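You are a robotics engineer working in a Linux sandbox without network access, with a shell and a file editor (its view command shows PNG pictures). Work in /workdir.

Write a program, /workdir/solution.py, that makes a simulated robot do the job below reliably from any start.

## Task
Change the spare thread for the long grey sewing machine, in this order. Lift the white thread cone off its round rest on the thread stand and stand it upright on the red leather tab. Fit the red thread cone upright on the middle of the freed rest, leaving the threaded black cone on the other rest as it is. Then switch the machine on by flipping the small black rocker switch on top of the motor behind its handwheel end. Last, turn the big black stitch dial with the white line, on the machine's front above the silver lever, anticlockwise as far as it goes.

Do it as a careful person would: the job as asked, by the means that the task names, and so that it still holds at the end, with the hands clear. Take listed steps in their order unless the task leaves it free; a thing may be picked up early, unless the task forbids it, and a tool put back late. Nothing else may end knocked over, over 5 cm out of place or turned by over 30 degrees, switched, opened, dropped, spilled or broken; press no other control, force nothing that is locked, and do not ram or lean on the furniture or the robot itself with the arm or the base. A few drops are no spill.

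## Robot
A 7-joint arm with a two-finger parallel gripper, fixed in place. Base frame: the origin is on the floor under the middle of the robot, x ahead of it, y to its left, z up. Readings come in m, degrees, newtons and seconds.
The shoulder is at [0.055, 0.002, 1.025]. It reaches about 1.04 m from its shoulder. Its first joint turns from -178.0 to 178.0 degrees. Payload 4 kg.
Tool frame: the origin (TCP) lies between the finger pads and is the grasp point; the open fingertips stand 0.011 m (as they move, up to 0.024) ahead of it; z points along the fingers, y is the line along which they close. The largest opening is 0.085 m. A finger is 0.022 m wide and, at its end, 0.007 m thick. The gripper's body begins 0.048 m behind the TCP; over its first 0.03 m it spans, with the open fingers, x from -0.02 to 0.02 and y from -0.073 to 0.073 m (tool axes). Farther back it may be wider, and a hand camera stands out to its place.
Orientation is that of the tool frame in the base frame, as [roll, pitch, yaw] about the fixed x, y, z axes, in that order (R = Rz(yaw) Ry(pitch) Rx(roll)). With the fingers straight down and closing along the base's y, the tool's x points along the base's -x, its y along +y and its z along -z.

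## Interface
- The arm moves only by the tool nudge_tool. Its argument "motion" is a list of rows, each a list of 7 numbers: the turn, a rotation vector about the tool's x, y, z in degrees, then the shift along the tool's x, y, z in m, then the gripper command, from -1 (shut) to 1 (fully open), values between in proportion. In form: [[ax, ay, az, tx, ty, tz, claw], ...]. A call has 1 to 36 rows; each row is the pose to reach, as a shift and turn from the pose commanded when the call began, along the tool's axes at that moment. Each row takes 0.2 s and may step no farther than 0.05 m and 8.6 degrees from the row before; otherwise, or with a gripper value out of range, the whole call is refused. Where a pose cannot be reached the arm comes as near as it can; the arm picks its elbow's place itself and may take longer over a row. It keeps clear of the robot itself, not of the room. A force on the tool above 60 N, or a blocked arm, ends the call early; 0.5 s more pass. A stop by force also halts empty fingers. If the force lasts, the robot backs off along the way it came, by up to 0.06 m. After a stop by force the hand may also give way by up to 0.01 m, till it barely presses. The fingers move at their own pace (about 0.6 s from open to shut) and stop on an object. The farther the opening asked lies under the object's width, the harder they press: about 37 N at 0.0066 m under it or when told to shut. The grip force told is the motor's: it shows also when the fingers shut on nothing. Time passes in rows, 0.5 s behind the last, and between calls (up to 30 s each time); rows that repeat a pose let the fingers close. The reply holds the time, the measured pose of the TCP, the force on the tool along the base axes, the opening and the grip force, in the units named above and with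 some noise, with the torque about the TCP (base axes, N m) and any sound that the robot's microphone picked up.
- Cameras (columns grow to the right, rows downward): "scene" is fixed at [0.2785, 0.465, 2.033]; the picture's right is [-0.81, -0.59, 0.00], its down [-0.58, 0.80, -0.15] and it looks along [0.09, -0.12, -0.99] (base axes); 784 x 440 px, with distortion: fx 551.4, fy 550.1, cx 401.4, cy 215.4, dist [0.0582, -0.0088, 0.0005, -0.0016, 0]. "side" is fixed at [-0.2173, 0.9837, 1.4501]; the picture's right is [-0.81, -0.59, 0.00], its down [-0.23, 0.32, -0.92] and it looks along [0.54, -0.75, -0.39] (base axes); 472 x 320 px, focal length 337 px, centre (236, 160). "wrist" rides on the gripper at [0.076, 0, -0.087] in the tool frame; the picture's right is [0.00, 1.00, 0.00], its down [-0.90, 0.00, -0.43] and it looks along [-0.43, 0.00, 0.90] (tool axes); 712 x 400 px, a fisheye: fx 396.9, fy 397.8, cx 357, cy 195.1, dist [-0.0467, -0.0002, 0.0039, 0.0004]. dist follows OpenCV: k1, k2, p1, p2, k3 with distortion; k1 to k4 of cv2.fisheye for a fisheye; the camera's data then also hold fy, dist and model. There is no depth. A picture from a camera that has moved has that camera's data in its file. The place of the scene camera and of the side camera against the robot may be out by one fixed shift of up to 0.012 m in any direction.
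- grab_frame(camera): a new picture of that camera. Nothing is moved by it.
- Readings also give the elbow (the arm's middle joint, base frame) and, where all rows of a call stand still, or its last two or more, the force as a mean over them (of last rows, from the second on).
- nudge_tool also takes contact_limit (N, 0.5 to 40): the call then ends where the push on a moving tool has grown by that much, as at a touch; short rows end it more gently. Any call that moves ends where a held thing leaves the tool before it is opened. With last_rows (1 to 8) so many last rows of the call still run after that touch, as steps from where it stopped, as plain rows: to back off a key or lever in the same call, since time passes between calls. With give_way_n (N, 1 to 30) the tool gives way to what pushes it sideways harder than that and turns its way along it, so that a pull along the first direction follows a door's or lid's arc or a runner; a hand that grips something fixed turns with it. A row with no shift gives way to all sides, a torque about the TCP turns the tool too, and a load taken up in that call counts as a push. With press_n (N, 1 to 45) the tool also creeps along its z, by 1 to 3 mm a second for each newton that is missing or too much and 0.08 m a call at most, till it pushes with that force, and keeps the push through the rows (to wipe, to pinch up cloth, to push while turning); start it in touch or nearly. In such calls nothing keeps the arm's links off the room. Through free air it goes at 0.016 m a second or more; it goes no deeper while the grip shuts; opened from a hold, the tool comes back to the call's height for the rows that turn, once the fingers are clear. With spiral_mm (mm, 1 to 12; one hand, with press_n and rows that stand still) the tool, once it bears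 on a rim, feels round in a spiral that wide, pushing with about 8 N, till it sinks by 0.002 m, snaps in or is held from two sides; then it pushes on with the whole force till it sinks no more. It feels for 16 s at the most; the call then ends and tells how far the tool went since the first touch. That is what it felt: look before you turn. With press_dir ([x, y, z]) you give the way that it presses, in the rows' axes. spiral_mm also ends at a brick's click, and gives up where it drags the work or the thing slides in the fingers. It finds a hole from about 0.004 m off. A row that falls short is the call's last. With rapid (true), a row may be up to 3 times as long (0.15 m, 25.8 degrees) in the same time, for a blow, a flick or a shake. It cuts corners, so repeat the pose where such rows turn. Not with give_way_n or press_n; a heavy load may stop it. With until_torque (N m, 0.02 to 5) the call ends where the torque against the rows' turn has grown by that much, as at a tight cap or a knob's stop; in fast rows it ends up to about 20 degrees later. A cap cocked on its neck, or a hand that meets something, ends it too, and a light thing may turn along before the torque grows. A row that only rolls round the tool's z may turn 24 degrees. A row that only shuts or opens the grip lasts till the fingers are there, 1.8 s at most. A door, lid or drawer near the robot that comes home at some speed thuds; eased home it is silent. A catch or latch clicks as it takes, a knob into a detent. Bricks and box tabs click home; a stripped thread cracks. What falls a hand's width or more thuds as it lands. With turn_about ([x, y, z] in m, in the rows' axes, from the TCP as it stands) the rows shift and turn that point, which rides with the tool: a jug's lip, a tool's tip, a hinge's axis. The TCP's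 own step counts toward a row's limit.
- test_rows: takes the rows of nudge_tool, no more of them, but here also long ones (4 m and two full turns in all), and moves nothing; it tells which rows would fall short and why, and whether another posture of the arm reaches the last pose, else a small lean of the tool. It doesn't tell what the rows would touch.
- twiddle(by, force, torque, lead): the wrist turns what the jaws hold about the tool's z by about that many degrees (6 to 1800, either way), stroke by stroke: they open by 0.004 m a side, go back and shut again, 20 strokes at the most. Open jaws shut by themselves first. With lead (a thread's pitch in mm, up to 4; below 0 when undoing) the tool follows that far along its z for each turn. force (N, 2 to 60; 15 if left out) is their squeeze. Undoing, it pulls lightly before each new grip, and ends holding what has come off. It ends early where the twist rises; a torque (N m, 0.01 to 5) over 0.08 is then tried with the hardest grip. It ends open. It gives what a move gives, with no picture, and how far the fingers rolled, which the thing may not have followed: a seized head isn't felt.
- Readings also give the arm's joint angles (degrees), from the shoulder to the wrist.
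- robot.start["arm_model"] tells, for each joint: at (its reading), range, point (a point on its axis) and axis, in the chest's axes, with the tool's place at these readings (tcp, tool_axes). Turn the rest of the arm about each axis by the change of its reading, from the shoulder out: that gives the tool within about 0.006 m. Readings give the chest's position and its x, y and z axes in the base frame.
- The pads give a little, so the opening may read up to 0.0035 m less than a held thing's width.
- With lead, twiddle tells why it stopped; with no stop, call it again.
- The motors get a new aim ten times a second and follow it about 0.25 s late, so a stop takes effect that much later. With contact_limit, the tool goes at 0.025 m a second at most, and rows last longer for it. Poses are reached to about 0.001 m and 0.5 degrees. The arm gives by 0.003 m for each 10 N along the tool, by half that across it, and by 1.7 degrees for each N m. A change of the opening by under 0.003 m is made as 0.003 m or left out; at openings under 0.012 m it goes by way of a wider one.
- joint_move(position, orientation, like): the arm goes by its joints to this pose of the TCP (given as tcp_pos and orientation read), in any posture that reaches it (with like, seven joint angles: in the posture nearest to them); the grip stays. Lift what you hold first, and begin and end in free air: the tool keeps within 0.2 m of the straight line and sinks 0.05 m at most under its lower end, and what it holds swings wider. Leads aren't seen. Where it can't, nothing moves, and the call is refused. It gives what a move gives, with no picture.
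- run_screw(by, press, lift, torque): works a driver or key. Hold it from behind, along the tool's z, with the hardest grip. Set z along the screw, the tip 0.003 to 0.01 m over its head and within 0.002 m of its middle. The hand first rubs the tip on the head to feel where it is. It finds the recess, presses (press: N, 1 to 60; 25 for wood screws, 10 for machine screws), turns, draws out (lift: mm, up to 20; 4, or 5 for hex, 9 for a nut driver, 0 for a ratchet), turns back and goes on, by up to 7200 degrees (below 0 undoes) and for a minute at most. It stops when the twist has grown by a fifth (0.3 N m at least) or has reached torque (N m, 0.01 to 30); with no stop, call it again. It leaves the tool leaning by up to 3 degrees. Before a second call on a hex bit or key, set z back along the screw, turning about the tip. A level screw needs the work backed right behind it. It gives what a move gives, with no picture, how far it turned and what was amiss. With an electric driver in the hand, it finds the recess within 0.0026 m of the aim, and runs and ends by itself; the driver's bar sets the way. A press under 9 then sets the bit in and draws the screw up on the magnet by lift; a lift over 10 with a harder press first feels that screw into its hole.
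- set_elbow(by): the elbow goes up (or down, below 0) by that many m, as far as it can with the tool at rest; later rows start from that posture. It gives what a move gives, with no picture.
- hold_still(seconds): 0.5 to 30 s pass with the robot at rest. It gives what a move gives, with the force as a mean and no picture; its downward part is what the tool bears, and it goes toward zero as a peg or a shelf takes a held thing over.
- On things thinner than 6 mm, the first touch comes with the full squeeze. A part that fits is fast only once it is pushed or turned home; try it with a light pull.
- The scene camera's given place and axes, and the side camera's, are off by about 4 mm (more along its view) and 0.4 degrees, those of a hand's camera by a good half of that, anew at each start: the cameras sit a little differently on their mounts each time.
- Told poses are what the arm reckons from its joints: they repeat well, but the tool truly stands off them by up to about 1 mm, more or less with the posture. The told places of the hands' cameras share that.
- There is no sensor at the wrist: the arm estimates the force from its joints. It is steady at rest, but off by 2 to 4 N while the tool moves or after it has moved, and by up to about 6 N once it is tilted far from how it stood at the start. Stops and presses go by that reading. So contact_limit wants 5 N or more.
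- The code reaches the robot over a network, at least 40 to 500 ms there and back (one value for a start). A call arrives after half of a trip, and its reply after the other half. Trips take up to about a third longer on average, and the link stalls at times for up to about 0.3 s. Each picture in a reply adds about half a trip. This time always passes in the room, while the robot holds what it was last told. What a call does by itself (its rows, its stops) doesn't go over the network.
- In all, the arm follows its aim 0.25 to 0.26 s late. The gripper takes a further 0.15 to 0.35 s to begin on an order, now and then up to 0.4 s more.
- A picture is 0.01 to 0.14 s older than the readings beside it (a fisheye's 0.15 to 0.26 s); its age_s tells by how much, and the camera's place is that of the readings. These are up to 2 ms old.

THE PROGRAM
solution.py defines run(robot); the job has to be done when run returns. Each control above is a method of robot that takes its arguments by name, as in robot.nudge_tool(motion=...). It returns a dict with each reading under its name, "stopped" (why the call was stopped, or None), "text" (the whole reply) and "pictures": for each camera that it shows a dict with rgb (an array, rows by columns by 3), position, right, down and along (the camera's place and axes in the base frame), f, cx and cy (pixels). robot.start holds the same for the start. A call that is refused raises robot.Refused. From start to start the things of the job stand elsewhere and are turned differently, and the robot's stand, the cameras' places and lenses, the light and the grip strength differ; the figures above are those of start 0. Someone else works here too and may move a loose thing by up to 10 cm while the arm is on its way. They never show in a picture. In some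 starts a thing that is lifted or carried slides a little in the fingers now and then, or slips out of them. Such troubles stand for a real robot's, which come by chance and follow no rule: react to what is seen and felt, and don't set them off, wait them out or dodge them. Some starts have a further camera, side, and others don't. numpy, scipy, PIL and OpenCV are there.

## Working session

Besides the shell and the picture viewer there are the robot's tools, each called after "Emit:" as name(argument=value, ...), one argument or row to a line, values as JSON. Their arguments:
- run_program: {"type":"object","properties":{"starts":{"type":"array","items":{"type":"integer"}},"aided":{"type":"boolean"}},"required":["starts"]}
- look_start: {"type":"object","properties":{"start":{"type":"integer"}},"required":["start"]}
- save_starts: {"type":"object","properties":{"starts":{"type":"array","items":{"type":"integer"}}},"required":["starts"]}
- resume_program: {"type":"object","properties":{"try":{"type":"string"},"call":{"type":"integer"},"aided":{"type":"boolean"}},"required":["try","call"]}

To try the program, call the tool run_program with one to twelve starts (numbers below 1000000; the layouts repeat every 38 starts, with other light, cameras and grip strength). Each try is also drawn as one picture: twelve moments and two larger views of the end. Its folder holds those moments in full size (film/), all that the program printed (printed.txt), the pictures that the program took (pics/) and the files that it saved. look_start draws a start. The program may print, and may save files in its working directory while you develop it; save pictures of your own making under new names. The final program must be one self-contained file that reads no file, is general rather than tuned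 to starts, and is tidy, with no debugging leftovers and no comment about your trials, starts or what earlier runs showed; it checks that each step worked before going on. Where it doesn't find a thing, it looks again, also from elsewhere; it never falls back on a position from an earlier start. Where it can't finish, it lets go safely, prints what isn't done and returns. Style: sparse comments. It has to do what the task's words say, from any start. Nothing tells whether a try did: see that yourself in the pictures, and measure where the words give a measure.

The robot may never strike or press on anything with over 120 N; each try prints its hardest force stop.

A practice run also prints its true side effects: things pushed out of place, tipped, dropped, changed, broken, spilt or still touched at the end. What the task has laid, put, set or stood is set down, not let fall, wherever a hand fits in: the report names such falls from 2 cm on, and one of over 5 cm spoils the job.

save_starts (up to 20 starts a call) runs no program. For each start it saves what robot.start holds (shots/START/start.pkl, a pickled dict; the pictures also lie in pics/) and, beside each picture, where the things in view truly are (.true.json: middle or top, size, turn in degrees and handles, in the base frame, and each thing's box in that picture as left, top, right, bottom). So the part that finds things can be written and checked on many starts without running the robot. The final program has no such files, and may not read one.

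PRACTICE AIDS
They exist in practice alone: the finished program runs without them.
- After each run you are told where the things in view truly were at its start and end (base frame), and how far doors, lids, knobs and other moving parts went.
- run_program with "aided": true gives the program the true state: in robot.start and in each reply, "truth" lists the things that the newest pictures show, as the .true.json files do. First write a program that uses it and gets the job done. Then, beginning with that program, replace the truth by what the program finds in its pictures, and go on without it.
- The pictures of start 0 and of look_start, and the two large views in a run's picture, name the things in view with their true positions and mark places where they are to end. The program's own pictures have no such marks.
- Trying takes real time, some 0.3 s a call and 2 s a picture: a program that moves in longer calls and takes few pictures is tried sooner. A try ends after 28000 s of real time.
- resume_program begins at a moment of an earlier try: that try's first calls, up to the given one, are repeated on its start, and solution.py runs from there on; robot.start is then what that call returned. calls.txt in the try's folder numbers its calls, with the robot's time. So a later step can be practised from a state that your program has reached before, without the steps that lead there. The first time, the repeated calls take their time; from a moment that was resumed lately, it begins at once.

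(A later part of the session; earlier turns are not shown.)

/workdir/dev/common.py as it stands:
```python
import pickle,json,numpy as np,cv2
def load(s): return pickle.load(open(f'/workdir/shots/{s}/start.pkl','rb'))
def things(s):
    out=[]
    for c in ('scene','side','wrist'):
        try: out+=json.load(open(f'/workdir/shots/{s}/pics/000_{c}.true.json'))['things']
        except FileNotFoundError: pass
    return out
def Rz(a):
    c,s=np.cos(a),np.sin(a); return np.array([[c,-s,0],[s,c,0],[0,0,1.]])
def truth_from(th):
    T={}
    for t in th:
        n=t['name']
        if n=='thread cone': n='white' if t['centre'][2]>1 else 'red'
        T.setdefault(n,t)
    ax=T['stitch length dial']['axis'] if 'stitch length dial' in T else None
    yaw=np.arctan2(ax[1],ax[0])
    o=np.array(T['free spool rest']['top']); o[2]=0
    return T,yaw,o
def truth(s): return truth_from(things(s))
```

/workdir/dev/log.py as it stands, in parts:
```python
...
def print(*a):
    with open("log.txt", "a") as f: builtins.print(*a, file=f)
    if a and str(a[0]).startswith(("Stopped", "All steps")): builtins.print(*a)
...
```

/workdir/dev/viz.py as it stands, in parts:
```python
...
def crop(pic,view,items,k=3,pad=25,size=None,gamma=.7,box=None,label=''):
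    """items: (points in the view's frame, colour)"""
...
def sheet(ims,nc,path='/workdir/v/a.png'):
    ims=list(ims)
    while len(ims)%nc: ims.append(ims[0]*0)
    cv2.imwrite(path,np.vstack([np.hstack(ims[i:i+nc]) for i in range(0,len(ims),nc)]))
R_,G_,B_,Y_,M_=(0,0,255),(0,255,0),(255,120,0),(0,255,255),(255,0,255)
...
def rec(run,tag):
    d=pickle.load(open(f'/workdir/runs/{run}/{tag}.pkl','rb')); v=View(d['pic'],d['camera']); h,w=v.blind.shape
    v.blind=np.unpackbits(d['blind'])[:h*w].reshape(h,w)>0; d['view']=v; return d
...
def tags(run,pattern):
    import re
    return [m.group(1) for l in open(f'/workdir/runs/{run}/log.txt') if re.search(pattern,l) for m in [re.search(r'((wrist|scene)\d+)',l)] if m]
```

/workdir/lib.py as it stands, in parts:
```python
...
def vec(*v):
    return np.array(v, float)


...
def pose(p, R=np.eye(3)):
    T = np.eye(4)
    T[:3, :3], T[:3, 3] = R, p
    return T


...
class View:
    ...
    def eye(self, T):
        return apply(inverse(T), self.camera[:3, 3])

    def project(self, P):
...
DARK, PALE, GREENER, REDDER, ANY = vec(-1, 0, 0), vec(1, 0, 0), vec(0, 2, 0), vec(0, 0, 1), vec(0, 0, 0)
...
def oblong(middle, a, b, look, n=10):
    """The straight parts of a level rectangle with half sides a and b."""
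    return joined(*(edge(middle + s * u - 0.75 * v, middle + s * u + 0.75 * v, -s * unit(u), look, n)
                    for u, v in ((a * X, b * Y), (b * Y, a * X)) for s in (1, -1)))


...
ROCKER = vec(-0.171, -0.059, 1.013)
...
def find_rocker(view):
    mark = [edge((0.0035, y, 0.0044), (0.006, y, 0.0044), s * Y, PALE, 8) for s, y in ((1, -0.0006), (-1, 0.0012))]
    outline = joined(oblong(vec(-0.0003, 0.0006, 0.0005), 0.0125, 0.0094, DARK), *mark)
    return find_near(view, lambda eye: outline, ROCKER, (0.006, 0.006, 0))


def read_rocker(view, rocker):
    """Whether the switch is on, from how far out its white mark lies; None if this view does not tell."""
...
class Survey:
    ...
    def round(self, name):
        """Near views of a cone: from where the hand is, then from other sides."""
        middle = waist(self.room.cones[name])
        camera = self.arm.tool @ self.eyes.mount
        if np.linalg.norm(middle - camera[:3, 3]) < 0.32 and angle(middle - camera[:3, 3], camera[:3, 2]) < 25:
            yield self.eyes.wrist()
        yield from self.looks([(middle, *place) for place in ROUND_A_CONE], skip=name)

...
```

Emit:
run_program(
  starts=[129,140,200,201,202,203,204,205,206,207],
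)

```text
start 129: the program ran to its end; ended at 220 s after 119 calls; force stops 0; side effects: none; picture: runs/025_start129/film.png
truly, at the start (base frame, m): thread cone middle [0.564, 0.566, 1.12], turned 90.0 degrees; leather tab middle [0.217, 0.306, 0.821], turned -131.0 degrees; thread cone middle [0.382, 0.22, 0.887], turned 122.0 degrees; free spool rest top [0.564, 0.566, 1.053], turned 90.0 degrees; machine power switch middle [0.393, 0.507, 1.015], turned to -12.0 degrees (shut -12.0, open 12.0); stitch length dial middle [0.248, 0.575, 0.925], turned to 60.0 degrees (shut 0.0, open 120.0); handwheel middle [0.312, 0.388, 0.984], turned to 0.0 degrees (shut 0.0, open 360.0); threaded cone middle [0.63, 0.39, 1.121], turned 90.0 degrees
truly, at the end (base frame, m): thread cone middle [0.216, 0.308, 0.89], turned 59.0 degrees; leather tab middle [0.217, 0.306, 0.821], turned -131.0 degrees; thread cone middle [0.565, 0.566, 1.12], turned 62.0 degrees; free spool rest top [0.564, 0.566, 1.053], turned 90.0 degrees; machine power switch middle [0.393, 0.507, 1.015], turned to 12.0 degrees (shut -12.0, open 12.0); stitch length dial middle [0.248, 0.575, 0.925], turned to 0.0 degrees (shut 0.0, open 120.0); handwheel middle [0.312, 0.388, 0.984], turned to 0.0 degrees (shut 0.0, open 360.0); threaded cone middle [0.63, 0.39, 1.121], turned 90.0 degrees; oil reservoir lid middle [0.233, 0.465, 0.886], turned to -0.0 degrees (shut 0.0, open 110.0); winder tension knob middle [0.346, 0.634, 1.077], turned to 90.0 degrees (shut 0.0, open 180.0); sewing thread middle [0.64, 0.503, 1.248]
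truly, parts that move: machine power switch turns from -12 (shut) to 12 (open) degrees: -12 at the start, -12 to 12 on the way, 12 at the end; stitch length dial turns from 0 (shut) to 120 (open) degrees: 60 at the start, 0 to 60 on the way, 0 at the end; handwheel turns from 0 (shut) to 360 (open) degrees: 0 at the start, 0 to 0 on the way, 0 at the end; oil reservoir lid turns from 0 (shut) to 110 (open) degrees: -0 at the start, -0 to -0 on the way, -0 at the end; winder tension knob turns from 0 (shut) to 180 (open) degrees: 90 at the start, 90 to 90 on the way, 90 at the end; bobbin winder latch turns from 0 (shut) to 46 (open) degrees: 0 at the start, 0 to 0 on the way, 0 at the end; reverse lever turns from 0 (shut) to 22 (open) degrees: -0 at the start, -0 to -0 on the way, -0 at the end
All steps are done.

start 140: the program ran to its end; ended at 243 s after 125 calls; force stops 0; side effects: none; picture: runs/025_start140/film.png
truly, at the start (base frame, m): thread cone middle [0.664, 0.566, 1.12], turned 90.0 degrees; leather tab middle [0.146, 0.234, 0.821], turned -4.0 degrees; thread cone middle [0.407, 0.189, 0.887], turned 157.0 degrees; free spool rest top [0.664, 0.566, 1.053], turned 90.0 degrees; machine power switch middle [0.493, 0.507, 1.015], turned to -12.0 degrees (shut -12.0, open 12.0); stitch length dial middle [0.348, 0.575, 0.925], turned to 60.0 degrees (shut 0.0, open 120.0)
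truly, at the end (base frame, m): thread cone middle [0.143, 0.237, 0.89], turned 180.0 degrees; leather tab middle [0.146, 0.234, 0.821], turned -4.0 degrees; thread cone middle [0.664, 0.566, 1.12], turned 97.0 degrees; free spool rest top [0.664, 0.566, 1.053], turned 90.0 degrees; machine power switch middle [0.493, 0.507, 1.015], turned to 12.0 degrees (shut -12.0, open 12.0); stitch length dial middle [0.348, 0.575, 0.925], turned to 0.4 degrees (shut 0.0, open 120.0); handwheel middle [0.412, 0.388, 0.984], turned to 0.0 degrees (shut 0.0, open 360.0); threaded cone middle [0.73, 0.39, 1.121], turned 90.0 degrees; oil reservoir lid middle [0.333, 0.465, 0.886], turned to -0.0 degrees (shut 0.0, open 110.0); winder tension knob middle [0.446, 0.634, 1.077], turned to 90.0 degrees (shut 0.0, open 180.0); sewing thread middle [0.74, 0.503, 1.248]
truly, parts that move: machine power switch turns from -12 (shut) to 12 (open) degrees: -12 at the start, -12 to 12 on the way, 12 at the end; stitch length dial turns from 0 (shut) to 120 (open) degrees: 60 at the start, 0.1 to 60.4 on the way, 0.4 at the end; handwheel turns from 0 (shut) to 360 (open) degrees: 0 at the start, 0 to 0 on the way, 0 at the end; oil reservoir lid turns from 0 (shut) to 110 (open) degrees: -0 at the start, -0 to -0 on the way, -0 at the end; winder tension knob turns from 0 (shut) to 180 (open) degrees: 90 at the start, 90 to 90 on the way, 90 at the end; reverse lever turns from 0 (shut) to 22 (open) degrees: -0 at the start, -0 to -0 on the way, -0 at the end; bobbin winder latch turns from 0 (shut) to 46 (open) degrees: 0 at the start, 0 to 0 on the way, 0 at the end
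All steps are done.

start 200: the program ran to its end; ended at 242 s after 122 calls; force stops 0; side effects: none; picture: runs/025_start200/film.png
truly, at the start (base frame, m): thread cone middle [0.614, 0.516, 1.12], turned 90.0 degrees; leather tab middle [0.153, 0.262, 0.821], turned -46.0 degrees; thread cone middle [0.414, 0.159, 0.887], turned -141.0 degrees; free spool rest top [0.614, 0.516, 1.053], turned 90.0 degrees; machine power switch middle [0.443, 0.457, 1.015], turned to -12.0 degrees (shut -12.0, open 12.0); stitch length dial middle [0.298, 0.525, 0.925], turned to 60.0 degrees (shut 0.0, open 120.0); handwheel middle [0.362, 0.338, 0.984], turned to 0.0 degrees (shut 0.0, open 360.0); winder tension knob middle [0.396, 0.584, 1.077], turned to 90.0 degrees (shut 0.0, open 180.0); oil reservoir lid middle [0.283, 0.415, 0.886], turned to -0.0 degrees (shut 0.0, open 110.0)
truly, at the end (base frame, m): thread cone middle [0.154, 0.261, 0.89], turned 176.0 degrees; leather tab middle [0.153, 0.261, 0.821], turned -46.0 degrees; thread cone middle [0.614, 0.515, 1.12], turned 164.0 degrees; free spool rest top [0.614, 0.516, 1.053], turned 90.0 degrees; machine power switch middle [0.443, 0.457, 1.015], turned to 12.0 degrees (shut -12.0, open 12.0); stitch length dial middle [0.298, 0.525, 0.925], turned to -0.0 degrees (shut 0.0, open 120.0); handwheel middle [0.362, 0.338, 0.984], turned to 0.0 degrees (shut 0.0, open 360.0); threaded cone middle [0.68, 0.34, 1.121], turned 90.0 degrees; oil reservoir lid middle [0.283, 0.415, 0.886], turned to -0.0 degrees (shut 0.0, open 110.0); winder tension knob middle [0.396, 0.584, 1.077], turned to 90.0 degrees (shut 0.0, open 180.0); sewing thread middle [0.69, 0.453, 1.248]
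truly, parts that move: machine power switch turns from -12 (shut) to 12 (open) degrees: -12 at the start, -12 to 12 on the way, 12 at the end; stitch length dial turns from 0 (shut) to 120 (open) degrees: 60 at the start, -0 to 60.2 on the way, -0 at the end; handwheel turns from 0 (shut) to 360 (open) degrees: 0 at the start, 0 to 0 on the way, 0 at the end; winder tension knob turns from 0 (shut) to 180 (open) degrees: 90 at the start, 90 to 90 on the way, 90 at the end; oil reservoir lid turns from 0 (shut) to 110 (open) degrees: -0 at the start, -0 to -0 on the way, -0 at the end; bobbin winder latch turns from 0 (shut) to 46 (open) degrees: 0 at the start, 0 to 0 on the way, 0 at the end; reverse lever turns from 0 (shut) to 22 (open) degrees: -0 at the start, -0 to -0 on the way, -0 at the end
All steps are done.

start 201: the program ran to its end; ended at 226 s after 125 calls; force stops 0; side effects: none; picture: runs/025_start201/film.png
truly, at the start (base frame, m): thread cone middle [0.614, 0.516, 1.12], turned 90.0 degrees; leather tab middle [0.098, 0.363, 0.821], turned 173.0 degrees; thread cone middle [0.399, 0.247, 0.887], turned 80.0 degrees; free spool rest top [0.614, 0.516, 1.053], turned 90.0 degrees; machine power switch middle [0.442, 0.457, 1.015], turned to -12.0 degrees (shut -12.0, open 12.0); stitch length dial middle [0.298, 0.525, 0.925], turned to 60.0 degrees (shut 0.0, open 120.0); handwheel middle [0.362, 0.338, 0.984], turned to 0.0 degrees (shut 0.0, open 360.0); threaded cone middle [0.68, 0.34, 1.121], turned 90.0 degrees
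truly, at the end (base frame, m): thread cone middle [0.097, 0.365, 0.89], turned 180.0 degrees; leather tab middle [0.098, 0.363, 0.821], turned 173.0 degrees; thread cone middle [0.615, 0.517, 1.12], turned 20.0 degrees; free spool rest top [0.614, 0.516, 1.053], turned 90.0 degrees; machine power switch middle [0.443, 0.457, 1.015], turned to 12.0 degrees (shut -12.0, open 12.0); stitch length dial middle [0.298, 0.525, 0.925], turned to 0.5 degrees (shut 0.0, open 120.0); handwheel middle [0.362, 0.338, 0.984], turned to 0.0 degrees (shut 0.0, open 360.0); threaded cone middle [0.68, 0.34, 1.121], turned 90.0 degrees; oil reservoir lid middle [0.283, 0.415, 0.886], turned to -0.0 degrees (shut 0.0, open 110.0); winder tension knob middle [0.396, 0.585, 1.077], turned to 90.0 degrees (shut 0.0, open 180.0); sewing thread middle [0.69, 0.453, 1.248]
truly, parts that move: machine power switch turns from -12 (shut) to 12 (open) degrees: -12 at the start, -12 to 12 on the way, 12 at the end; stitch length dial turns from 0 (shut) to 120 (open) degrees: 60 at the start, 0.5 to 60 on the way, 0.5 at the end; handwheel turns from 0 (shut) to 360 (open) degrees: 0 at the start, 0 to 0 on the way, 0 at the end; oil reservoir lid turns from 0 (shut) to 110 (open) degrees: -0 at the start, -0 to -0 on the way, -0 at the end; winder tension knob turns from 0 (shut) to 180 (open) degrees: 90 at the start, 90 to 90 on the way, 90 at the end; bobbin winder latch turns from 0 (shut) to 46 (open) degrees: 0 at the start, 0 to 0 on the way, 0 at the end; reverse lever turns from 0 (shut) to 22 (open) degrees: -0 at the start, -0 to -0 on the way, -0 at the end
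All steps are done.

start 202: the program ran to its end; ended at 271 s after 140 calls; force stops 0; side effects: none; picture: runs/025_start202/film.png
truly, at the start (base frame, m): thread cone middle [0.466, -0.664, 1.12], turned 0.0 degrees; leather tab middle [0.183, -0.24, 0.821], turned 26.0 degrees; thread cone middle [0.092, -0.425, 0.887], turned 108.0 degrees; free spool rest top [0.466, -0.664, 1.053], turned 0.0 degrees; machine power switch middle [0.407, -0.493, 1.015], turned to -12.0 degrees (shut -12.0, open 12.0); stitch length dial middle [0.475, -0.348, 0.925], turned to 60.0 degrees (shut 0.0, open 120.0)
truly, at the end (base frame, m): thread cone middle [0.184, -0.241, 0.89], turned -75.0 degrees; leather tab middle [0.183, -0.24, 0.821], turned 26.0 degrees; thread cone middle [0.469, -0.663, 1.12], turned 78.0 degrees; free spool rest top [0.466, -0.664, 1.053], turned 0.0 degrees; machine power switch middle [0.407, -0.493, 1.015], turned to -12.0 degrees (shut -12.0, open 12.0); stitch length dial middle [0.475, -0.348, 0.925], turned to -0.0 degrees (shut 0.0, open 120.0); handwheel middle [0.288, -0.412, 0.984], turned to 0.0 degrees (shut 0.0, open 360.0); threaded cone middle [0.29, -0.73, 1.121], turned 0.0 degrees; oil reservoir lid middle [0.365, -0.333, 0.886], turned to -0.0 degrees (shut 0.0, open 110.0); winder tension knob middle [0.534, -0.446, 1.077], turned to 90.0 degrees (shut 0.0, open 180.0); sewing thread middle [0.403, -0.74, 1.248]; reverse lever middle [0.475, -0.328, 0.871], turned to -0.0 degrees (shut 0.0, open 22.0)
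truly, parts that move: machine power switch turns from -12 (shut) to 12 (open) degrees: -12 at the start, -12 to -12 on the way, -12 at the end; stitch length dial turns from 0 (shut) to 120 (open) degrees: 60 at the start, -0 to 60.1 on the way, -0 at the end; handwheel turns from 0 (shut) to 360 (open) degrees: 0 at the start, 0 to 0 on the way, 0 at the end; winder tension knob turns from 0 (shut) to 180 (open) degrees: 90 at the start, 90 to 90 on the way, 90 at the end; oil reservoir lid turns from 0 (shut) to 110 (open) degrees: -0 at the start, -0 to -0 on the way, -0 at the end; reverse lever turns from 0 (shut) to 22 (open) degrees: -0 at the start, -0 to -0 on the way, -0 at the end; bobbin winder latch turns from 0 (shut) to 46 (open) degrees: 0 at the start, 0 to 0 on the way, 0 at the end
All steps are done.

start 203: the program ran to its end; ended at 219 s after 119 calls; force stops 0; side effects: none; picture: runs/025_start203/film.png
truly, at the start (base frame, m): thread cone middle [0.466, -0.664, 1.12], turned 0.0 degrees; leather tab middle [0.26, -0.231, 0.821], turned -12.0 degrees; thread cone middle [0.114, -0.591, 0.887], turned -176.0 degrees; free spool rest top [0.466, -0.664, 1.053], turned 0.0 degrees; machine power switch middle [0.407, -0.493, 1.015], turned to -12.0 degrees (shut -12.0, open 12.0); stitch length dial middle [0.475, -0.348, 0.925], turned to 60.0 degrees (shut 0.0, open 120.0); oil reservoir lid middle [0.365, -0.333, 0.886], turned to -0.0 degrees (shut 0.0, open 110.0)
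truly, at the end (base frame, m): thread cone middle [0.264, -0.23, 0.89], turned 75.0 degrees; leather tab middle [0.26, -0.231, 0.821], turned -12.0 degrees; thread cone middle [0.466, -0.664, 1.12], turned 154.0 degrees; free spool rest top [0.466, -0.664, 1.053], turned 0.0 degrees; machine power switch middle [0.407, -0.493, 1.015], turned to 12.0 degrees (shut -12.0, open 12.0); stitch length dial middle [0.475, -0.348, 0.925], turned to 0.1 degrees (shut 0.0, open 120.0); handwheel middle [0.288, -0.412, 0.984], turned to 0.0 degrees (shut 0.0, open 360.0); threaded cone middle [0.29, -0.73, 1.121], turned 0.0 degrees; oil reservoir lid middle [0.365, -0.333, 0.886], turned to -0.0 degrees (shut 0.0, open 110.0); winder tension knob middle [0.534, -0.446, 1.077], turned to 90.0 degrees (shut 0.0, open 180.0); sewing thread middle [0.403, -0.74, 1.248]; reverse lever middle [0.475, -0.328, 0.871], turned to -0.0 degrees (shut 0.0, open 22.0); wound bobbin middle [0.629, -0.422, 1.05], turned 0.0 degrees
truly, parts that move: machine power switch turns from -12 (shut) to 12 (open) degrees: -12 at the start, -12 to 12 on the way, 12 at the end; stitch length dial turns from 0 (shut) to 120 (open) degrees: 60 at the start, 0.1 to 60.1 on the way, 0.1 at the end; oil reservoir lid turns from 0 (shut) to 110 (open) degrees: -0 at the start, -0 to -0 on the way, -0 at the end; reverse lever turns from 0 (shut) to 22 (open) degrees: -0 at the start, -0 to -0 on the way, -0 at the end; handwheel turns from 0 (shut) to 360 (open) degrees: 0 at the start, 0 to 0 on the way, 0 at the end; winder tension knob turns from 0 (shut) to 180 (open) degrees: 90 at the start, 90 to 90 on the way, 90 at the end; bobbin winder latch turns from 0 (shut) to 46 (open) degrees: 0 at the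 start, 0 to 0 on the way, 0 at the end
All steps are done.

start 204: the program ran to its end; ended at 337 s after 151 calls; force stops 0; side effects: none; picture: runs/025_start204/film.png
truly, at the start (base frame, m): thread cone middle [0.564, 0.566, 1.12], turned 90.0 degrees; leather tab middle [0.247, 0.339, 0.821], turned -123.0 degrees; thread cone middle [0.468, 0.206, 0.887], turned 104.0 degrees; free spool rest top [0.564, 0.566, 1.053], turned 90.0 degrees; machine power switch middle [0.393, 0.507, 1.015], turned to -12.0 degrees (shut -12.0, open 12.0); stitch length dial middle [0.248, 0.575, 0.925], turned to 60.0 degrees (shut 0.0, open 120.0); handwheel middle [0.312, 0.388, 0.984], turned to 0.0 degrees (shut 0.0, open 360.0)
truly, at the end (base frame, m): thread cone middle [0.246, 0.34, 0.89], turned 60.0 degrees; leather tab middle [0.247, 0.339, 0.821], turned -123.0 degrees; thread cone middle [0.565, 0.566, 1.12], turned 80.0 degrees; free spool rest top [0.564, 0.566, 1.053], turned 90.0 degrees; machine power switch middle [0.393, 0.507, 1.015], turned to 12.0 degrees (shut -12.0, open 12.0); stitch length dial middle [0.248, 0.575, 0.925], turned to 0.0 degrees (shut 0.0, open 120.0); handwheel middle [0.312, 0.388, 0.984], turned to 0.0 degrees (shut 0.0, open 360.0); threaded cone middle [0.63, 0.39, 1.121], turned 90.0 degrees; oil reservoir lid middle [0.233, 0.465, 0.886], turned to -0.0 degrees (shut 0.0, open 110.0); winder tension knob middle [0.346, 0.634, 1.077], turned to 90.0 degrees (shut 0.0, open 180.0); sewing thread middle [0.64, 0.503, 1.248]
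truly, parts that move: machine power switch turns from -12 (shut) to 12 (open) degrees: -12 at the start, -12 to 12 on the way, 12 at the end; stitch length dial turns from 0 (shut) to 120 (open) degrees: 60 at the start, -0 to 60 on the way, 0 at the end; handwheel turns from 0 (shut) to 360 (open) degrees: 0 at the start, 0 to 0 on the way, 0 at the end; oil reservoir lid turns from 0 (shut) to 110 (open) degrees: -0 at the start, -0 to -0 on the way, -0 at the end; winder tension knob turns from 0 (shut) to 180 (open) degrees: 90 at the start, 90 to 90 on the way, 90 at the end; bobbin winder latch turns from 0 (shut) to 46 (open) degrees: 0 at the start, 0 to 0 on the way, 0 at the end; reverse lever turns from 0 (shut) to 22 (open) degrees: -0 at the start, -0 to -0 on the way, -0 at the end
All steps are done.

start 205: the program ran to its end; ended at 242 s after 130 calls; force stops 0; side effects: none; picture: runs/025_start205/film.png
truly, at the start (base frame, m): thread cone middle [0.564, 0.566, 1.12], turned 90.0 degrees; leather tab middle [0.217, 0.306, 0.821], turned -131.0 degrees; thread cone middle [0.382, 0.22, 0.887], turned 122.0 degrees; free spool rest top [0.564, 0.566, 1.053], turned 90.0 degrees; machine power switch middle [0.393, 0.507, 1.015], turned to -12.0 degrees (shut -12.0, open 12.0); stitch length dial middle [0.248, 0.575, 0.925], turned to 60.0 degrees (shut 0.0, open 120.0); handwheel middle [0.312, 0.388, 0.984], turned to 0.0 degrees (shut 0.0, open 360.0); threaded cone middle [0.63, 0.39, 1.121], turned 90.0 degrees; winder tension knob middle [0.346, 0.634, 1.077], turned to 90.0 degrees (shut 0.0, open 180.0); oil reservoir lid middle [0.233, 0.465, 0.886], turned to -0.0 degrees (shut 0.0, open 110.0); sewing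 thread middle [0.64, 0.503, 1.248]
truly, at the end (base frame, m): thread cone middle [0.217, 0.304, 0.89], turned 59.0 degrees; leather tab middle [0.217, 0.306, 0.821], turned -131.0 degrees; thread cone middle [0.565, 0.565, 1.12], turned 61.0 degrees; free spool rest top [0.564, 0.566, 1.053], turned 90.0 degrees; machine power switch middle [0.393, 0.507, 1.015], turned to 12.0 degrees (shut -12.0, open 12.0); stitch length dial middle [0.248, 0.575, 0.925], turned to 0.3 degrees (shut 0.0, open 120.0); handwheel middle [0.312, 0.388, 0.984], turned to 0.0 degrees (shut 0.0, open 360.0); threaded cone middle [0.63, 0.39, 1.121], turned 90.0 degrees; oil reservoir lid middle [0.233, 0.465, 0.886], turned to -0.0 degrees (shut 0.0, open 110.0); winder tension knob middle [0.346, 0.634, 1.077], turned to 90.0 degrees (shut 0.0, open 180.0); sewing thread middle [0.64, 0.503, 1.248]; reverse lever middle [0.228, 0.575, 0.871], turned to -0.0 degrees (shut 0.0, open 22.0)
truly, parts that move: machine power switch turns from -12 (shut) to 12 (open) degrees: -12 at the start, -12 to 12 on the way, 12 at the end; stitch length dial turns from 0 (shut) to 120 (open) degrees: 60 at the start, 0.3 to 60 on the way, 0.3 at the end; handwheel turns from 0 (shut) to 360 (open) degrees: 0 at the start, 0 to 0 on the way, 0 at the end; winder tension knob turns from 0 (shut) to 180 (open) degrees: 90 at the start, 90 to 90 on the way, 90 at the end; oil reservoir lid turns from 0 (shut) to 110 (open) degrees: -0 at the start, -0 to -0 on the way, -0 at the end; reverse lever turns from 0 (shut) to 22 (open) degrees: -0 at the start, -0 to -0 on the way, -0 at the end; bobbin winder latch turns from 0 (shut) to 46 (open) degrees: 0 at the start, 0 to 0 on the way, 0 at the end
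All steps are done.

start 206: the program ran to its end; ended at 222 s after 118 calls; force stops 0; side effects: none; picture: runs/025_start206/film.png
truly, at the start (base frame, m): thread cone middle [0.614, 0.516, 1.12], turned 90.0 degrees; leather tab middle [0.3, 0.148, 0.821], turned -38.0 degrees; thread cone middle [0.241, 0.334, 0.887], turned -40.0 degrees; free spool rest top [0.614, 0.516, 1.053], turned 90.0 degrees; machine power switch middle [0.443, 0.457, 1.015], turned to -12.0 degrees (shut -12.0, open 12.0); stitch length dial middle [0.298, 0.525, 0.925], turned to 60.0 degrees (shut 0.0, open 120.0); handwheel middle [0.362, 0.338, 0.984], turned to 0.0 degrees (shut 0.0, open 360.0)
truly, at the end (base frame, m): thread cone middle [0.299, 0.15, 0.89], turned 164.0 degrees; leather tab middle [0.3, 0.147, 0.821], turned -37.0 degrees; thread cone middle [0.615, 0.517, 1.12], turned -10.0 degrees; free spool rest top [0.614, 0.516, 1.053], turned 90.0 degrees; machine power switch middle [0.443, 0.457, 1.015], turned to 12.0 degrees (shut -12.0, open 12.0); stitch length dial middle [0.298, 0.525, 0.925], turned to -0.0 degrees (shut 0.0, open 120.0); handwheel middle [0.362, 0.338, 0.984], turned to 0.0 degrees (shut 0.0, open 360.0); oil reservoir lid middle [0.283, 0.415, 0.886], turned to -0.0 degrees (shut 0.0, open 110.0); threaded cone middle [0.68, 0.34, 1.121], turned 90.0 degrees; winder tension knob middle [0.396, 0.584, 1.077], turned to 90.0 degrees (shut 0.0, open 180.0); reverse lever middle [0.278, 0.525, 0.871], turned to -0.0 degrees (shut 0.0, open 22.0); sewing thread middle [0.69, 0.453, 1.248]
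truly, parts that move: machine power switch turns from -12 (shut) to 12 (open) degrees: -12 at the start, -12 to 12 on the way, 12 at the end; stitch length dial turns from 0 (shut) to 120 (open) degrees: 60 at the start, -0 to 60 on the way, -0 at the end; handwheel turns from 0 (shut) to 360 (open) degrees: 0 at the start, 0 to 0 on the way, 0 at the end; oil reservoir lid turns from 0 (shut) to 110 (open) degrees: -0 at the start, -0 to -0 on the way, -0 at the end; winder tension knob turns from 0 (shut) to 180 (open) degrees: 90 at the start, 90 to 90 on the way, 90 at the end; bobbin winder latch turns from 0 (shut) to 46 (open) degrees: 0 at the start, 0 to 0 on the way, 0 at the end; reverse lever turns from 0 (shut) to 22 (open) degrees: -0 at the start, -0 to -0 on the way, -0 at the end
All steps are done.

start 207: the program ran to its end; ended at 275 s after 140 calls; force stops 0; side effects: none; picture: runs/025_start207/film.png
truly, at the start (base frame, m): thread cone middle [0.564, 0.566, 1.12], turned 90.0 degrees; leather tab middle [0.147, 0.222, 0.821], turned 42.0 degrees; thread cone middle [0.254, 0.351, 0.887], turned 88.0 degrees; free spool rest top [0.564, 0.566, 1.053], turned 90.0 degrees; machine power switch middle [0.393, 0.507, 1.015], turned to -12.0 degrees (shut -12.0, open 12.0); stitch length dial middle [0.248, 0.575, 0.925], turned to 60.0 degrees (shut 0.0, open 120.0); handwheel middle [0.312, 0.388, 0.984], turned to 0.0 degrees (shut 0.0, open 360.0)
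truly, at the end (base frame, m): thread cone middle [0.151, 0.222, 0.89], turned -149.0 degrees; leather tab middle [0.147, 0.222, 0.821], turned 42.0 degrees; thread cone middle [0.565, 0.566, 1.12], turned -21.0 degrees; free spool rest top [0.564, 0.566, 1.053], turned 90.0 degrees; machine power switch middle [0.393, 0.507, 1.015], turned to 12.0 degrees (shut -12.0, open 12.0); stitch length dial middle [0.248, 0.575, 0.925], turned to 0.6 degrees (shut 0.0, open 120.0); handwheel middle [0.312, 0.388, 0.984], turned to 0.0 degrees (shut 0.0, open 360.0); threaded cone middle [0.63, 0.39, 1.121], turned 90.0 degrees; oil reservoir lid middle [0.233, 0.465, 0.886], turned to -0.0 degrees (shut 0.0, open 110.0); winder tension knob middle [0.346, 0.634, 1.077], turned to 90.0 degrees (shut 0.0, open 180.0); sewing thread middle [0.64, 0.503, 1.248]
truly, parts that move: machine power switch turns from -12 (shut) to 12 (open) degrees: -12 at the start, -12 to 12 on the way, 12 at the end; stitch length dial turns from 0 (shut) to 120 (open) degrees: 60 at the start, 0.6 to 60 on the way, 0.6 at the end; handwheel turns from 0 (shut) to 360 (open) degrees: 0 at the start, 0 to 0 on the way, 0 at the end; oil reservoir lid turns from 0 (shut) to 110 (open) degrees: -0 at the start, -0 to -0 on the way, -0 at the end; winder tension knob turns from 0 (shut) to 180 (open) degrees: 90 at the start, 90 to 90 on the way, 90 at the end; bobbin winder latch turns from 0 (shut) to 46 (open) degrees: 0 at the start, 0 to 0 on the way, 0 at the end; reverse lever turns from 0 (shut) to 22 (open) degrees: -0 at the start, -0 to -0 on the way, -0 at the end
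All steps are done.
```

```bash
cd /workdir; python3 dev/odd.py 025; grep -n "rocker\|switch_on" runs/025_start202/log.txt; sed -n 140,265p src/f_find.py; cat dev/viz.py
```

```text
025_start129 {'replan': 1} [] low share 0.87 
025_start140 {} [] low share 0.8 
025_start200 {} ['tab35@67.2', 'tab35@76.7'] low share 0.88 
025_start201 {} [] low share 0.78 
025_start202 {'picks': 1, 'puts': 1, 'replan': 1, 'unseated': 1, 'rock': -1, 'click': -1} [] low share 0.8 
025_start203 {'rock': 1} [] low share 0.77 
025_start204 {'picks': 1, 'puts': 1, 'drop': 1, 'search': 1, 'thud': 1} [] low share 0.81 
025_start205 {} [] low share 0.84 
025_start206 {} [] low share 0.66 
025_start207 {'refused': 2} [] low share 0.78 
58: 171.8 > switch_on 
60: 185.8   find_rocker wrist16 share 0.93 = [-170.6,-60.8,1013.0] [0.0s]
61: 185.8   read_rocker wrist16 share 0.00 = True [0.0s]
    facing = poses.copy()
    facing[:, :3, :3] = poses[:, :3, :3] @ turn(Z, np.degrees(np.arctan2(eyes[:, 1], eyes[:, 0])))
    # Pairs of a point on the thread and one beside it: sides, foot, then the shoulder from front to back.
    pairs = [(r * level(s * 45) + h * Z, (r + 0.008) * s * Y + h * Z) for s in (1, -1)
             for h in (0.035, 0.055, 0.075, 0.095) for r in [np.interp(h, CONE_LEVELS, CONE_RADII[name])]]
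    pairs += [(0.026 * level(a) + 0.025 * Z, 0.041 * level(a) - 0.008 * lying * Z) for a in (-60, -20, 20, 60)]
    pairs += [(0.019 * level(a) + 0.108 * Z, (CONE_HEIGHT + 0.008 * lying) * Z)
              for a in (0, 40, -40, 80, -80, 120, -120)]
    (inner, shown), (outer, _) = (view.read(apply_each(facing, np.array(P))) for P in zip(*pairs))
    met = shown * coloured(name, inner) * ramp(np.linalg.norm(inner - outer, axis=2), 0.02, 0.15)
    scores = np.where(angle(eyes - CONE_HEIGHT * Z, Z) < 15, met[:, -7:].mean(1), met[:, :-2].mean(1))
    return list(peaks(poses, scores, 30, 0.2))


def standing(cone):
    return cone[2, 2] > 0.9


def waist(cone):
    return apply(cone, 0.05 * Z)


def find_cone(view, name, guesses):
    """The best fit from the guesses; a standing cone may lean a little, as on the tab's edge, but is given upright."""
    best = None, 0.55
    for guess in guesses:
        T, share = guess, 0.3
        for lean in (0, 1.5):
            if 0.3 <= share < 0.8:
                freedom = (0.01, 0.01, 0.002, lean, lean, 0) if standing(guess) else (0.002, 0.01, 0.01, 6, 1, 0)
                T, share = fit(view, lambda eye: cone_outline(name, eye), T, freedom, reaches(view, T), 0.04, 0.6)
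        if share > best[1] and abs(T[2, 3] - guess[2, 3]) < 0.006:
            if not standing(guess):
                best = T, share
            elif angle(T[:3, 2], Z) < 6 and (share > 0.8 or hollow(view, T)):
                best = pose(vec(*waist(T)[:2], guess[2, 3])), share
    return best[0]


def hollow(view, T):
    """Whether a standing cone's top shows a pale rim round a darker hole."""
    spokes = np.arange(0.002, 0.0145, 0.001)[:, None, None] * level(np.arange(0, 360, 30)) + CONE_HEIGHT * Z
    colours = view.sample(view.project(apply(T, spokes)))
    hole, rim = np.percentile(colours[:7, :, LIGHT], 25), colours[7:]
    pale = (rim[..., LIGHT] > hole + 0.15) & (rim[..., RED] < 0.4)
    return pale.any(0).mean() > 0.8 and colours[:5, :, RED].max() < 0.4


def reaches(view, T, size=0.008):
    """Search lengths in pixels for a guess that may be off by a size."""
    scale = view.focal[0] / np.linalg.norm(view.eye(T))
    return np.clip(scale * vec(size, size / 2, size / 3, size / 4), (3, 3, 3, 2), 16).astype(int)


def find_tab(view, middles, needed=0.6):
    colours, shown = view.read(middles)
    red = middles[shown & (coloured("red", colours) > 0.5)]
    if not len(red):
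        return None
    poses = placings(middles[cdist(middles, red).min(1) < 0.04], turn(Z, np.arange(0, 180, 10)))
    inside = np.array([(x, y, 0) for x in np.linspace(-0.047, 0.047, 6) for y in (-0.022, 0, 0.022)])
    (inner, seen_in), (outer, seen_out) = (view.read(apply_each(poses, P)) for P in (
        inside, oblong(0 * Z, TAB[0] + 0.007, TAB[1] + 0.007, ANY, 4).points))
    leather = coloured("red", inner) * ramp(-inner[..., RED], -0.9, -0.75)
    scores = (seen_in * (2 * leather - 1)).mean(1) - (seen_out * coloured("red", outer)).mean(1)
    outline = oblong(0 * Z, TAB[0] - 0.0015, TAB[1] - 0.0015, REDDER)
    best = None, 0.6
    for guess in peaks(poses, scores, 3, 0.15):
        T, share = fit(view, lambda eye: outline, guess, (0.01, 0.01, 0, 0, 0, 8), reaches(view, guess), needed=needed)
        if share > best[1]:
            best = T, share
    return best[0]


def find_near(view, outline, place, freedom, needed=0.5):
    """The place of a fixed part, searched for round where it belongs on the bench."""
    across = np.eye(3)[np.argsort(freedom)[1:]] * 0.004
    tries = [fit(view, outline, pose(place + d), (*freedom, 0, 0, 0), reaches(view, pose(place), 0.003), needed=needed)
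             for d in (0 * X, *across, *-across)]
    T, share = max(tries, key=lambda t: t[1])
    return T[:3, 3] if share > 0.55 else None


def find_rest(view):
    outline = joined(ring(vec(-0.001, 0, -0.0012), 0.0564, DARK), ring(vec(-0.001, 0, -0.0046), 0.0668, ANY))
    return find_near(view, lambda eye: outline, REST_TOP * Z, (0.006, 0.006, 0), 0.4)


def find_rocker(view):
    mark = [edge((0.0035, y, 0.0044), (0.006, y, 0.0044), s * Y, PALE, 8) for s, y in ((1, -0.0006), (-1, 0.0012))]
    outline = joined(oblong(vec(-0.0003, 0.0006, 0.0005), 0.0125, 0.0094, DARK), *mark)
    return find_near(view, lambda eye: outline, ROCKER, (0.006, 0.006, 0))


def read_rocker(view, rocker):
    """Whether the switch is on, from how far out its white mark lies; None if this view does not tell."""
    eye = view.eye(pose(rocker))
    off, on = (x + (0.0044 - z) * eye[0] / eye[2] for x, z in ((0.0037, 0.0054), (0.0056, 0.0034)))
    patch = grid(vec(0.0047, 0, 0.0044), 0.005, 0.00025)
    light = view.sample(view.project(rocker + patch))[:, LIGHT]
    weights = np.clip(light - (np.median(light) + light.max()) / 2, 0, None)
    if on - off < 0.001 or weights.max() < 0.2:
        return None
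    return np.average(patch[:, 0], weights=weights) > (on + off) / 2


def find_dial(view):
    """The middle of the dial's face."""
    def outline(eye):
        degrees, axes = np.arange(0, 360, 5.0), turn(Y, 90)
        rear = level(degrees) @ axes.T @ unit(eye) > 0.1
        return joined(ring(0 * X, 0.0266, DARK, degrees[~rear], axes),
                      ring(0.016 * X, 0.0275, DARK, degrees[rear], axes))
    return find_near(view, outline, DIAL, (0, 0.006, 0.006))


def read_dial(view, face):
    """How many degrees the white line stands anticlockwise of the top."""
    degrees = np.arange(-180, 180, 0.5)
    spokes = face + np.linspace(0.012, 0.023, 12)[:, None, None] * (turn(-X, degrees) @ Z)
    light = view.sample(view.project(spokes))[..., LIGHT].mean(0)
    light = np.clip(light - (np.median(light) + light.max()) / 2, 0, None)
    off = (degrees - degrees[light.argmax()] + 180) % 360 - 180
    if light.max() < 0.15 or light[np.abs(off) > 15].any():
        return None
    return degrees[light.argmax()] + np.average(off, weights=light)
import cv2,numpy as np,sys
sys.path.insert(0,'/workdir'); sys.path.insert(0,'/workdir/dev')
import common
from lib import *
np.set_printoptions(precision=1,suppress=True,linewidth=170)
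def crop(pic,view,items,k=3,pad=25,size=None,gamma=.7,box=None,label=''):
    """items: (points in the view's frame, colour)"""
    uvs=[(view.project(P),c) for P,c in items]; a=np.vstack([u for u,_ in uvs]); h,w=pic['rgb'].shape[:2]
    if box is None:
        lo=np.clip(a.min(0)-pad,0,[w-10,h-10]); hi=np.clip(a.max(0)+pad,10,[w,h]); box=(*lo.astype(int),*hi.astype(int))
    x0,y0,x1,y1=box
    if size: k=min(size[0]/(x1-x0),size[1]/(y1-y0))
    im=(255*(pic['rgb'][y0:y1,x0:x1,::-1]/255.)**gamma).astype(np.uint8); im=cv2.resize(im,None,fx=k,fy=k,interpolation=cv2.INTER_CUBIC)
    for u,c in uvs:
        for p in (u-[x0,y0]+.5)*k-.5:
            if np.abs(p).max()<5000: cv2.circle(im,tuple(np.round(p*16).astype(int)),18,c,-1,cv2.LINE_AA,4)
    if size:
        o=np.zeros((size[1],size[0],3),np.uint8); im=im[:size[1],:size[0]]; o[:im.shape[0],:im.shape[1]]=im; im=o
    if label: cv2.putText(im,str(label),(3,14),0,.5,(0,255,255),1,cv2.LINE_AA)
    return im
def sheet(ims,nc,path='/workdir/v/a.png'):
    ims=list(ims)
    while len(ims)%nc: ims.append(ims[0]*0)
    cv2.imwrite(path,np.vstack([np.hstack(ims[i:i+nc]) for i in range(0,len(ims),nc)]))
R_,G_,B_,Y_,M_=(0,0,255),(0,255,0),(255,120,0),(0,255,255),(255,0,255)
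import pickle,glob
def shot(path):
    d=pickle.load(open(path,'rb')); d['view']=View(d['pic'],d['camera']); d['view'].blind=d['blind']; return d
def shots(name,run='008'): return [(p.split('start')[1].split('/')[0],shot(p)) for p in sorted(glob.glob(f'/workdir/runs/{run}_start*/{name}.pkl'))]
def true_red(d): return apply(inverse(d['bench']),d['T']['red']['centre'])*vec(1,1,0)+TABLE*Z
def true_tab(d):
    t=d['T']['leather tab']; return inverse(d['bench'])@pose([*t['centre'][:2],TABLE+.003],turn(Z,t['yaw']+90))
def rec(run,tag):
    d=pickle.load(open(f'/workdir/runs/{run}/{tag}.pkl','rb')); v=View(d['pic'],d['camera']); h,w=v.blind.shape
    v.blind=np.unpackbits(d['blind'])[:h*w].reshape(h,w)>0; d['view']=v; return d
def truth(d,name):
    return [dict(t,p=apply(inverse(d['bench']),t.get('pivot',t.get('centre',t.get('top'))))) for t in d['truth'] or [] if name in t['name']]
def tags(run,pattern):
    import re
    return [m.group(1) for l in open(f'/workdir/runs/{run}/log.txt') if re.search(pattern,l) for m in [re.search(r'((wrist|scene)\d+)',l)] if m]
```

```bash
cd /workdir; cut -c1-190 runs/025_start202/log.txt
```

```text
   0.0   fit_bench  share 0.93 = [466.1,-665.0,-8.3]@-89.9 [0.4s]
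   0.0   find_cone  red share 0.80 = [-238.8,-375.3,820.0]@0.0 [0.5s]
   0.0   find_tab  share 1.00 = [-424.3,-283.0,823.0]@27.0 [0.1s]
  10.3   travel len 1.8 legs 2 to [-281.5,-301.0,1163.2] z [ 0.43  0.16 -0.89] = True [0.0s]
  11.4   fit_bench wrist02 share 0.81 = [-4.1,5.2,0.0]@0.1 [0.3s]
  16.6   travel len 2.2 legs 1 to [-31.9,-84.2,1248.1] z [ 0.43  0.45 -0.78] = True [0.0s]
  17.7   find_cone wrist03 white share 0.90 = [2.0,-1.9,1053.0]@0.0 [0.6s]
  17.7   find_rest wrist03 share 0.66 = [1.9,-2.0,1053.0] [0.1s]
  17.7 bench [469.0,-662.1,0.0]@-89.8 tab in base [184.3,-238.9,823.0]@-62.8 red in base [92.7,-424.8,820.0]@-89.8
  17.7 > pick white
  28.3   travel len 3.6 legs 1 to [-85.9,-0.4,1152.8] z [ 0.87 -0.   -0.5 ] = True [0.0s]
  29.4   find_cone wrist04 white share 0.97 = [1.0,-2.5,1053.0]@0.0 [0.1s]
  32.0   find_cone wrist05 white share 0.93 = [1.6,-2.8,1053.0]@0.0 [0.1s]
  36.1   hold gap 0.0487 force 22.6 in tool [-42.0,-0.0,25.9] = None [0.0s]
  39.9 > put 
  49.0   travel len 2.2 legs 3 to [-425.2,-282.0,971.7] z [ 0.23 -0.83 -0.5 ] = True [0.0s]
  50.0   find_cone wrist06 red share 0.97 = [-239.5,-375.3,820.0]@0.0 [0.4s]
  50.0   find_tab wrist06 share 0.00 = None [0.0s]
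  50.0   find_cone scene07 red share 0.82 = [-238.8,-375.7,820.0]@0.0 [0.6s]
  50.0   find_tab scene07 share 0.00 = None [0.0s]
  61.1   * stopped in row 13: the force on the tool changed by as much as was asked; the commanded pose now lies on the row's line, as far along as the tool got [] F [2.1, -2.6, -0.2] M [0.1
  62.3   * stopped in row 3: the force on the tool changed by as much as was asked; the commanded pose now lies on the row's line, as far along as the tool got [] F [2.6, -2.6, 0.4] M [0.13,
  62.3   lower spot [-424.3,-283.0,823.0] foot [-423.6,-283.0,823.1]@-75.0 F [2.6 2.6 0.4] = True [0.0s]
  68.6   find_cone wrist08 white share 1.00 = [-423.1,-283.7,821.5]@0.0 [0.5s]
  68.6   find_tab wrist08 share 0.63 = [-424.2,-281.9,823.0]@26.4 [0.1s]
  68.6   seated white = True [0.7s]
  68.6 > pick red
  92.9   travel len 4.1 legs 1 to [-238.6,-469.8,974.4] z [-0.    0.94 -0.34] = True [0.0s]
  94.0   find_cone wrist09 red share 0.95 = [-239.4,-375.1,820.0]@0.0 [0.1s]
  96.7   find_cone wrist10 red share 0.97 = [-239.2,-375.6,820.0]@0.0 [0.1s]
  99.3   find_cone wrist11 red share 0.99 = [-239.0,-375.5,820.0]@0.0 [0.1s]
 102.9   hold gap 0.0516 force 21.9 in tool [-46.6,-0.2,17.3] = None [0.0s]
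 106.2 > put 
 109.2   * gap 0.0516 -> 0.0508
 111.4   * gap 0.0508 -> 0.0499
 111.4   travel len 2.1 legs 3 to [-209.2,49.2,1256.9] z [ 0.06  0.94 -0.35] = False [0.0s]
 113.0   * gap 0.0499 -> 0.0493
 113.0   travel len 0.5 legs 1 to [-0.1,0.2,1228.1] z [ 0.47  0.81 -0.35] = True [0.0s]
 122.8   * stopped in row 11: the force on the tool changed by as much as was asked; the commanded pose now lies on the row's line, as far along as the tool got [] F [-1.3, 0.2, 1.5] M [0.15
 124.5   * stopped in row 6: the force on the tool changed by as much as was asked; the commanded pose now lies on the row's line, as far along as the tool got [] F [-1.0, 0.7, 1.5] M [0.1, 
 124.5   lower spot [0.0,0.0,1053.0] foot [0.1,-0.4,1058.3]@-29.9 F [-0.7 -1.   1.5] = True [0.0s]
 131.0   find_cone wrist12 red share 0.91 = [2.3,4.1,1053.0]@0.0 [0.4s]
 131.0   find_rest wrist12 share 0.93 = [0.2,-3.4,1053.0] [0.0s]
 131.0   seated red = False [0.5s]
 131.0 > pick red
 139.7   travel len 1.2 legs 1 to [-79.3,-42.8,1137.5] z [ 0.81  0.47 -0.34] = True [0.0s]
 140.8   find_cone wrist13 red share 0.88 = [2.3,4.5,1053.0]@0.0 [0.1s]
 143.3   find_cone wrist14 red share 0.92 = [2.7,4.5,1053.0]@0.0 [0.1s]
 147.7   hold gap 0.0545 force 22.4 in tool [-46.3,0.2,17.0] = None [0.0s]
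 151.5 > put 
 152.7   travel len 0.0 legs 1 to [-0.1,0.3,1227.6] z [ 0.81  0.47 -0.35] = True [0.0s]
 163.8   * stopped in row 14: the force on the tool changed by as much as was asked; the commanded pose now lies on the row's line, as far along as the tool got [] F [0.9, 0.0, 0.8] M [-0.15
 165.5   * stopped in row 6: the force on the tool changed by as much as was asked; the commanded pose now lies on the row's line, as far along as the tool got [] F [1.0, 0.5, 0.9] M [-0.16,
 165.5   lower spot [0.0,0.0,1053.0] foot [0.3,-0.4,1053.1]@-0.0 F [-0.5  1.   0.9] = True [0.0s]
 171.8   find_cone wrist15 red share 0.89 = [-0.2,0.0,1053.0]@0.0 [0.4s]
 171.8   find_rest wrist15 share 0.82 = [0.3,-3.1,1053.0] [0.0s]
 171.8   seated red = True [0.4s]
 171.8 > switch_on 
 184.7   travel len 2.7 legs 2 to [-163.8,-59.0,1075.1] z [-0.03  0.   -1.  ] = True [0.0s]
 185.8   find_rocker wrist16 share 0.93 = [-170.6,-60.8,1013.0] [0.0s]
 185.8   read_rocker wrist16 share 0.00 = True [0.0s]
 185.8 > turn_dial 
 194.8   travel len 2.1 legs 3 to [-378.9,8.4,984.3] z [ 0.65  0.   -0.76] = True [0.0s]
 195.9   find_dial wrist17 share 0.93 = [-325.0,6.1,924.4] [0.1s]
 195.9   read_dial wrist17 share 0.00 = 0.92 [0.0s]
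 205.8   travel len 1.3 legs 1 to [-393.5,-12.1,963.1] z [ 0.86  0.21 -0.46] = True [0.0s]
 237.7   travel len 2.2 legs 3 to [-379.5,8.7,984.5] z [ 0.65 -0.   -0.76] = True [0.0s]
 238.8   find_dial wrist18 share 0.94 = [-325.0,6.2,924.2] [0.0s]
 238.8   read_dial wrist18 share 0.00 = 60.26 [0.0s]
 238.8 > check_cones 
 244.4   travel len 2.5 legs 2 to [-29.0,-105.7,1229.0] z [ 0.21  0.8  -0.57] = True [0.0s]
 245.5   find_cone wrist19 red share 0.91 = [-0.4,0.5,1053.0]@0.0 [0.4s]
 245.5   find_rest wrist19 share 0.89 = [0.9,-1.9,1053.0] [0.0s]
 245.5   seated red = True [0.6s]
 257.2   travel len 2.2 legs 1 to [-423.0,-337.6,1029.2] z [ 0.    0.08 -1.  ] = True [0.0s]
 258.3   find_cone wrist20 white share 0.96 = [-422.8,-282.5,821.5]@0.0 [0.4s]
 258.3   find_tab wrist20 share 0.93 = [-422.7,-284.6,823.0]@26.6 [0.1s]
 258.3   seated white = True [0.9s]
 269.6   travel len 1.4 legs 1 to [-250.7,-330.9,1153.1] z [ 0.    0.58 -0.82] = True [0.0s]
All steps are done.
```

```bash
cd /workdir; cat > /tmp/a.py <<'EOF'
import sys; sys.path.insert(0,'/workdir/dev')
from viz import *
ims=[]
for run in ['025_start202','025_start203','025_start201','025_start200']:
    for tag in tags(run,'find_rocker'):
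        d=rec(run,tag); v=d['view']; p=find_rocker(v)
        r=None if p is None else read_rocker(v,p)
        p=ROCKER if p is None else p
        o=oblong(vec(-0.0003, 0.0006, 0.0005), 0.0125, 0.0094, DARK).points+p
        box=np.r_[v.project(p)-50,v.project(p)+50].astype(int)
        ims.append(crop(d['pic'],v,[(o,G_)],size=(400,400),box=box,label=f'{run[4:]} {tag} {r}'))
        print(run,tag,(p*1e3).round(1),r,(v.eye(pose(p))*1e3).round())
sheet(ims,4)
EOF
python3 /tmp/a.py
```

```text
025_start202 wrist16 [-170.6  -60.8 1013. ] True [-69.   1. 156.]
025_start203 wrist13 [-170.   -60.8 1013. ] False [ -1.   1. 170.]
025_start203 wrist14 [-170.1  -59.9 1013. ] None [-70.   2. 155.]
025_start203 wrist15 [-170.1  -60.8 1013. ] True [ -2. -67. 188.]
025_start201 wrist14 [-171.1  -59.4 1013. ] False [ -0.   0. 170.]
025_start201 wrist15 [-171.2  -59.4 1013. ] True [  0.   1. 170.]
025_start200 wrist14 [-171.1  -58.9 1013. ] False [  0.   0. 170.]
025_start200 wrist15 [-171.1  -58.4 1013. ] True [  0.   0. 170.]
```

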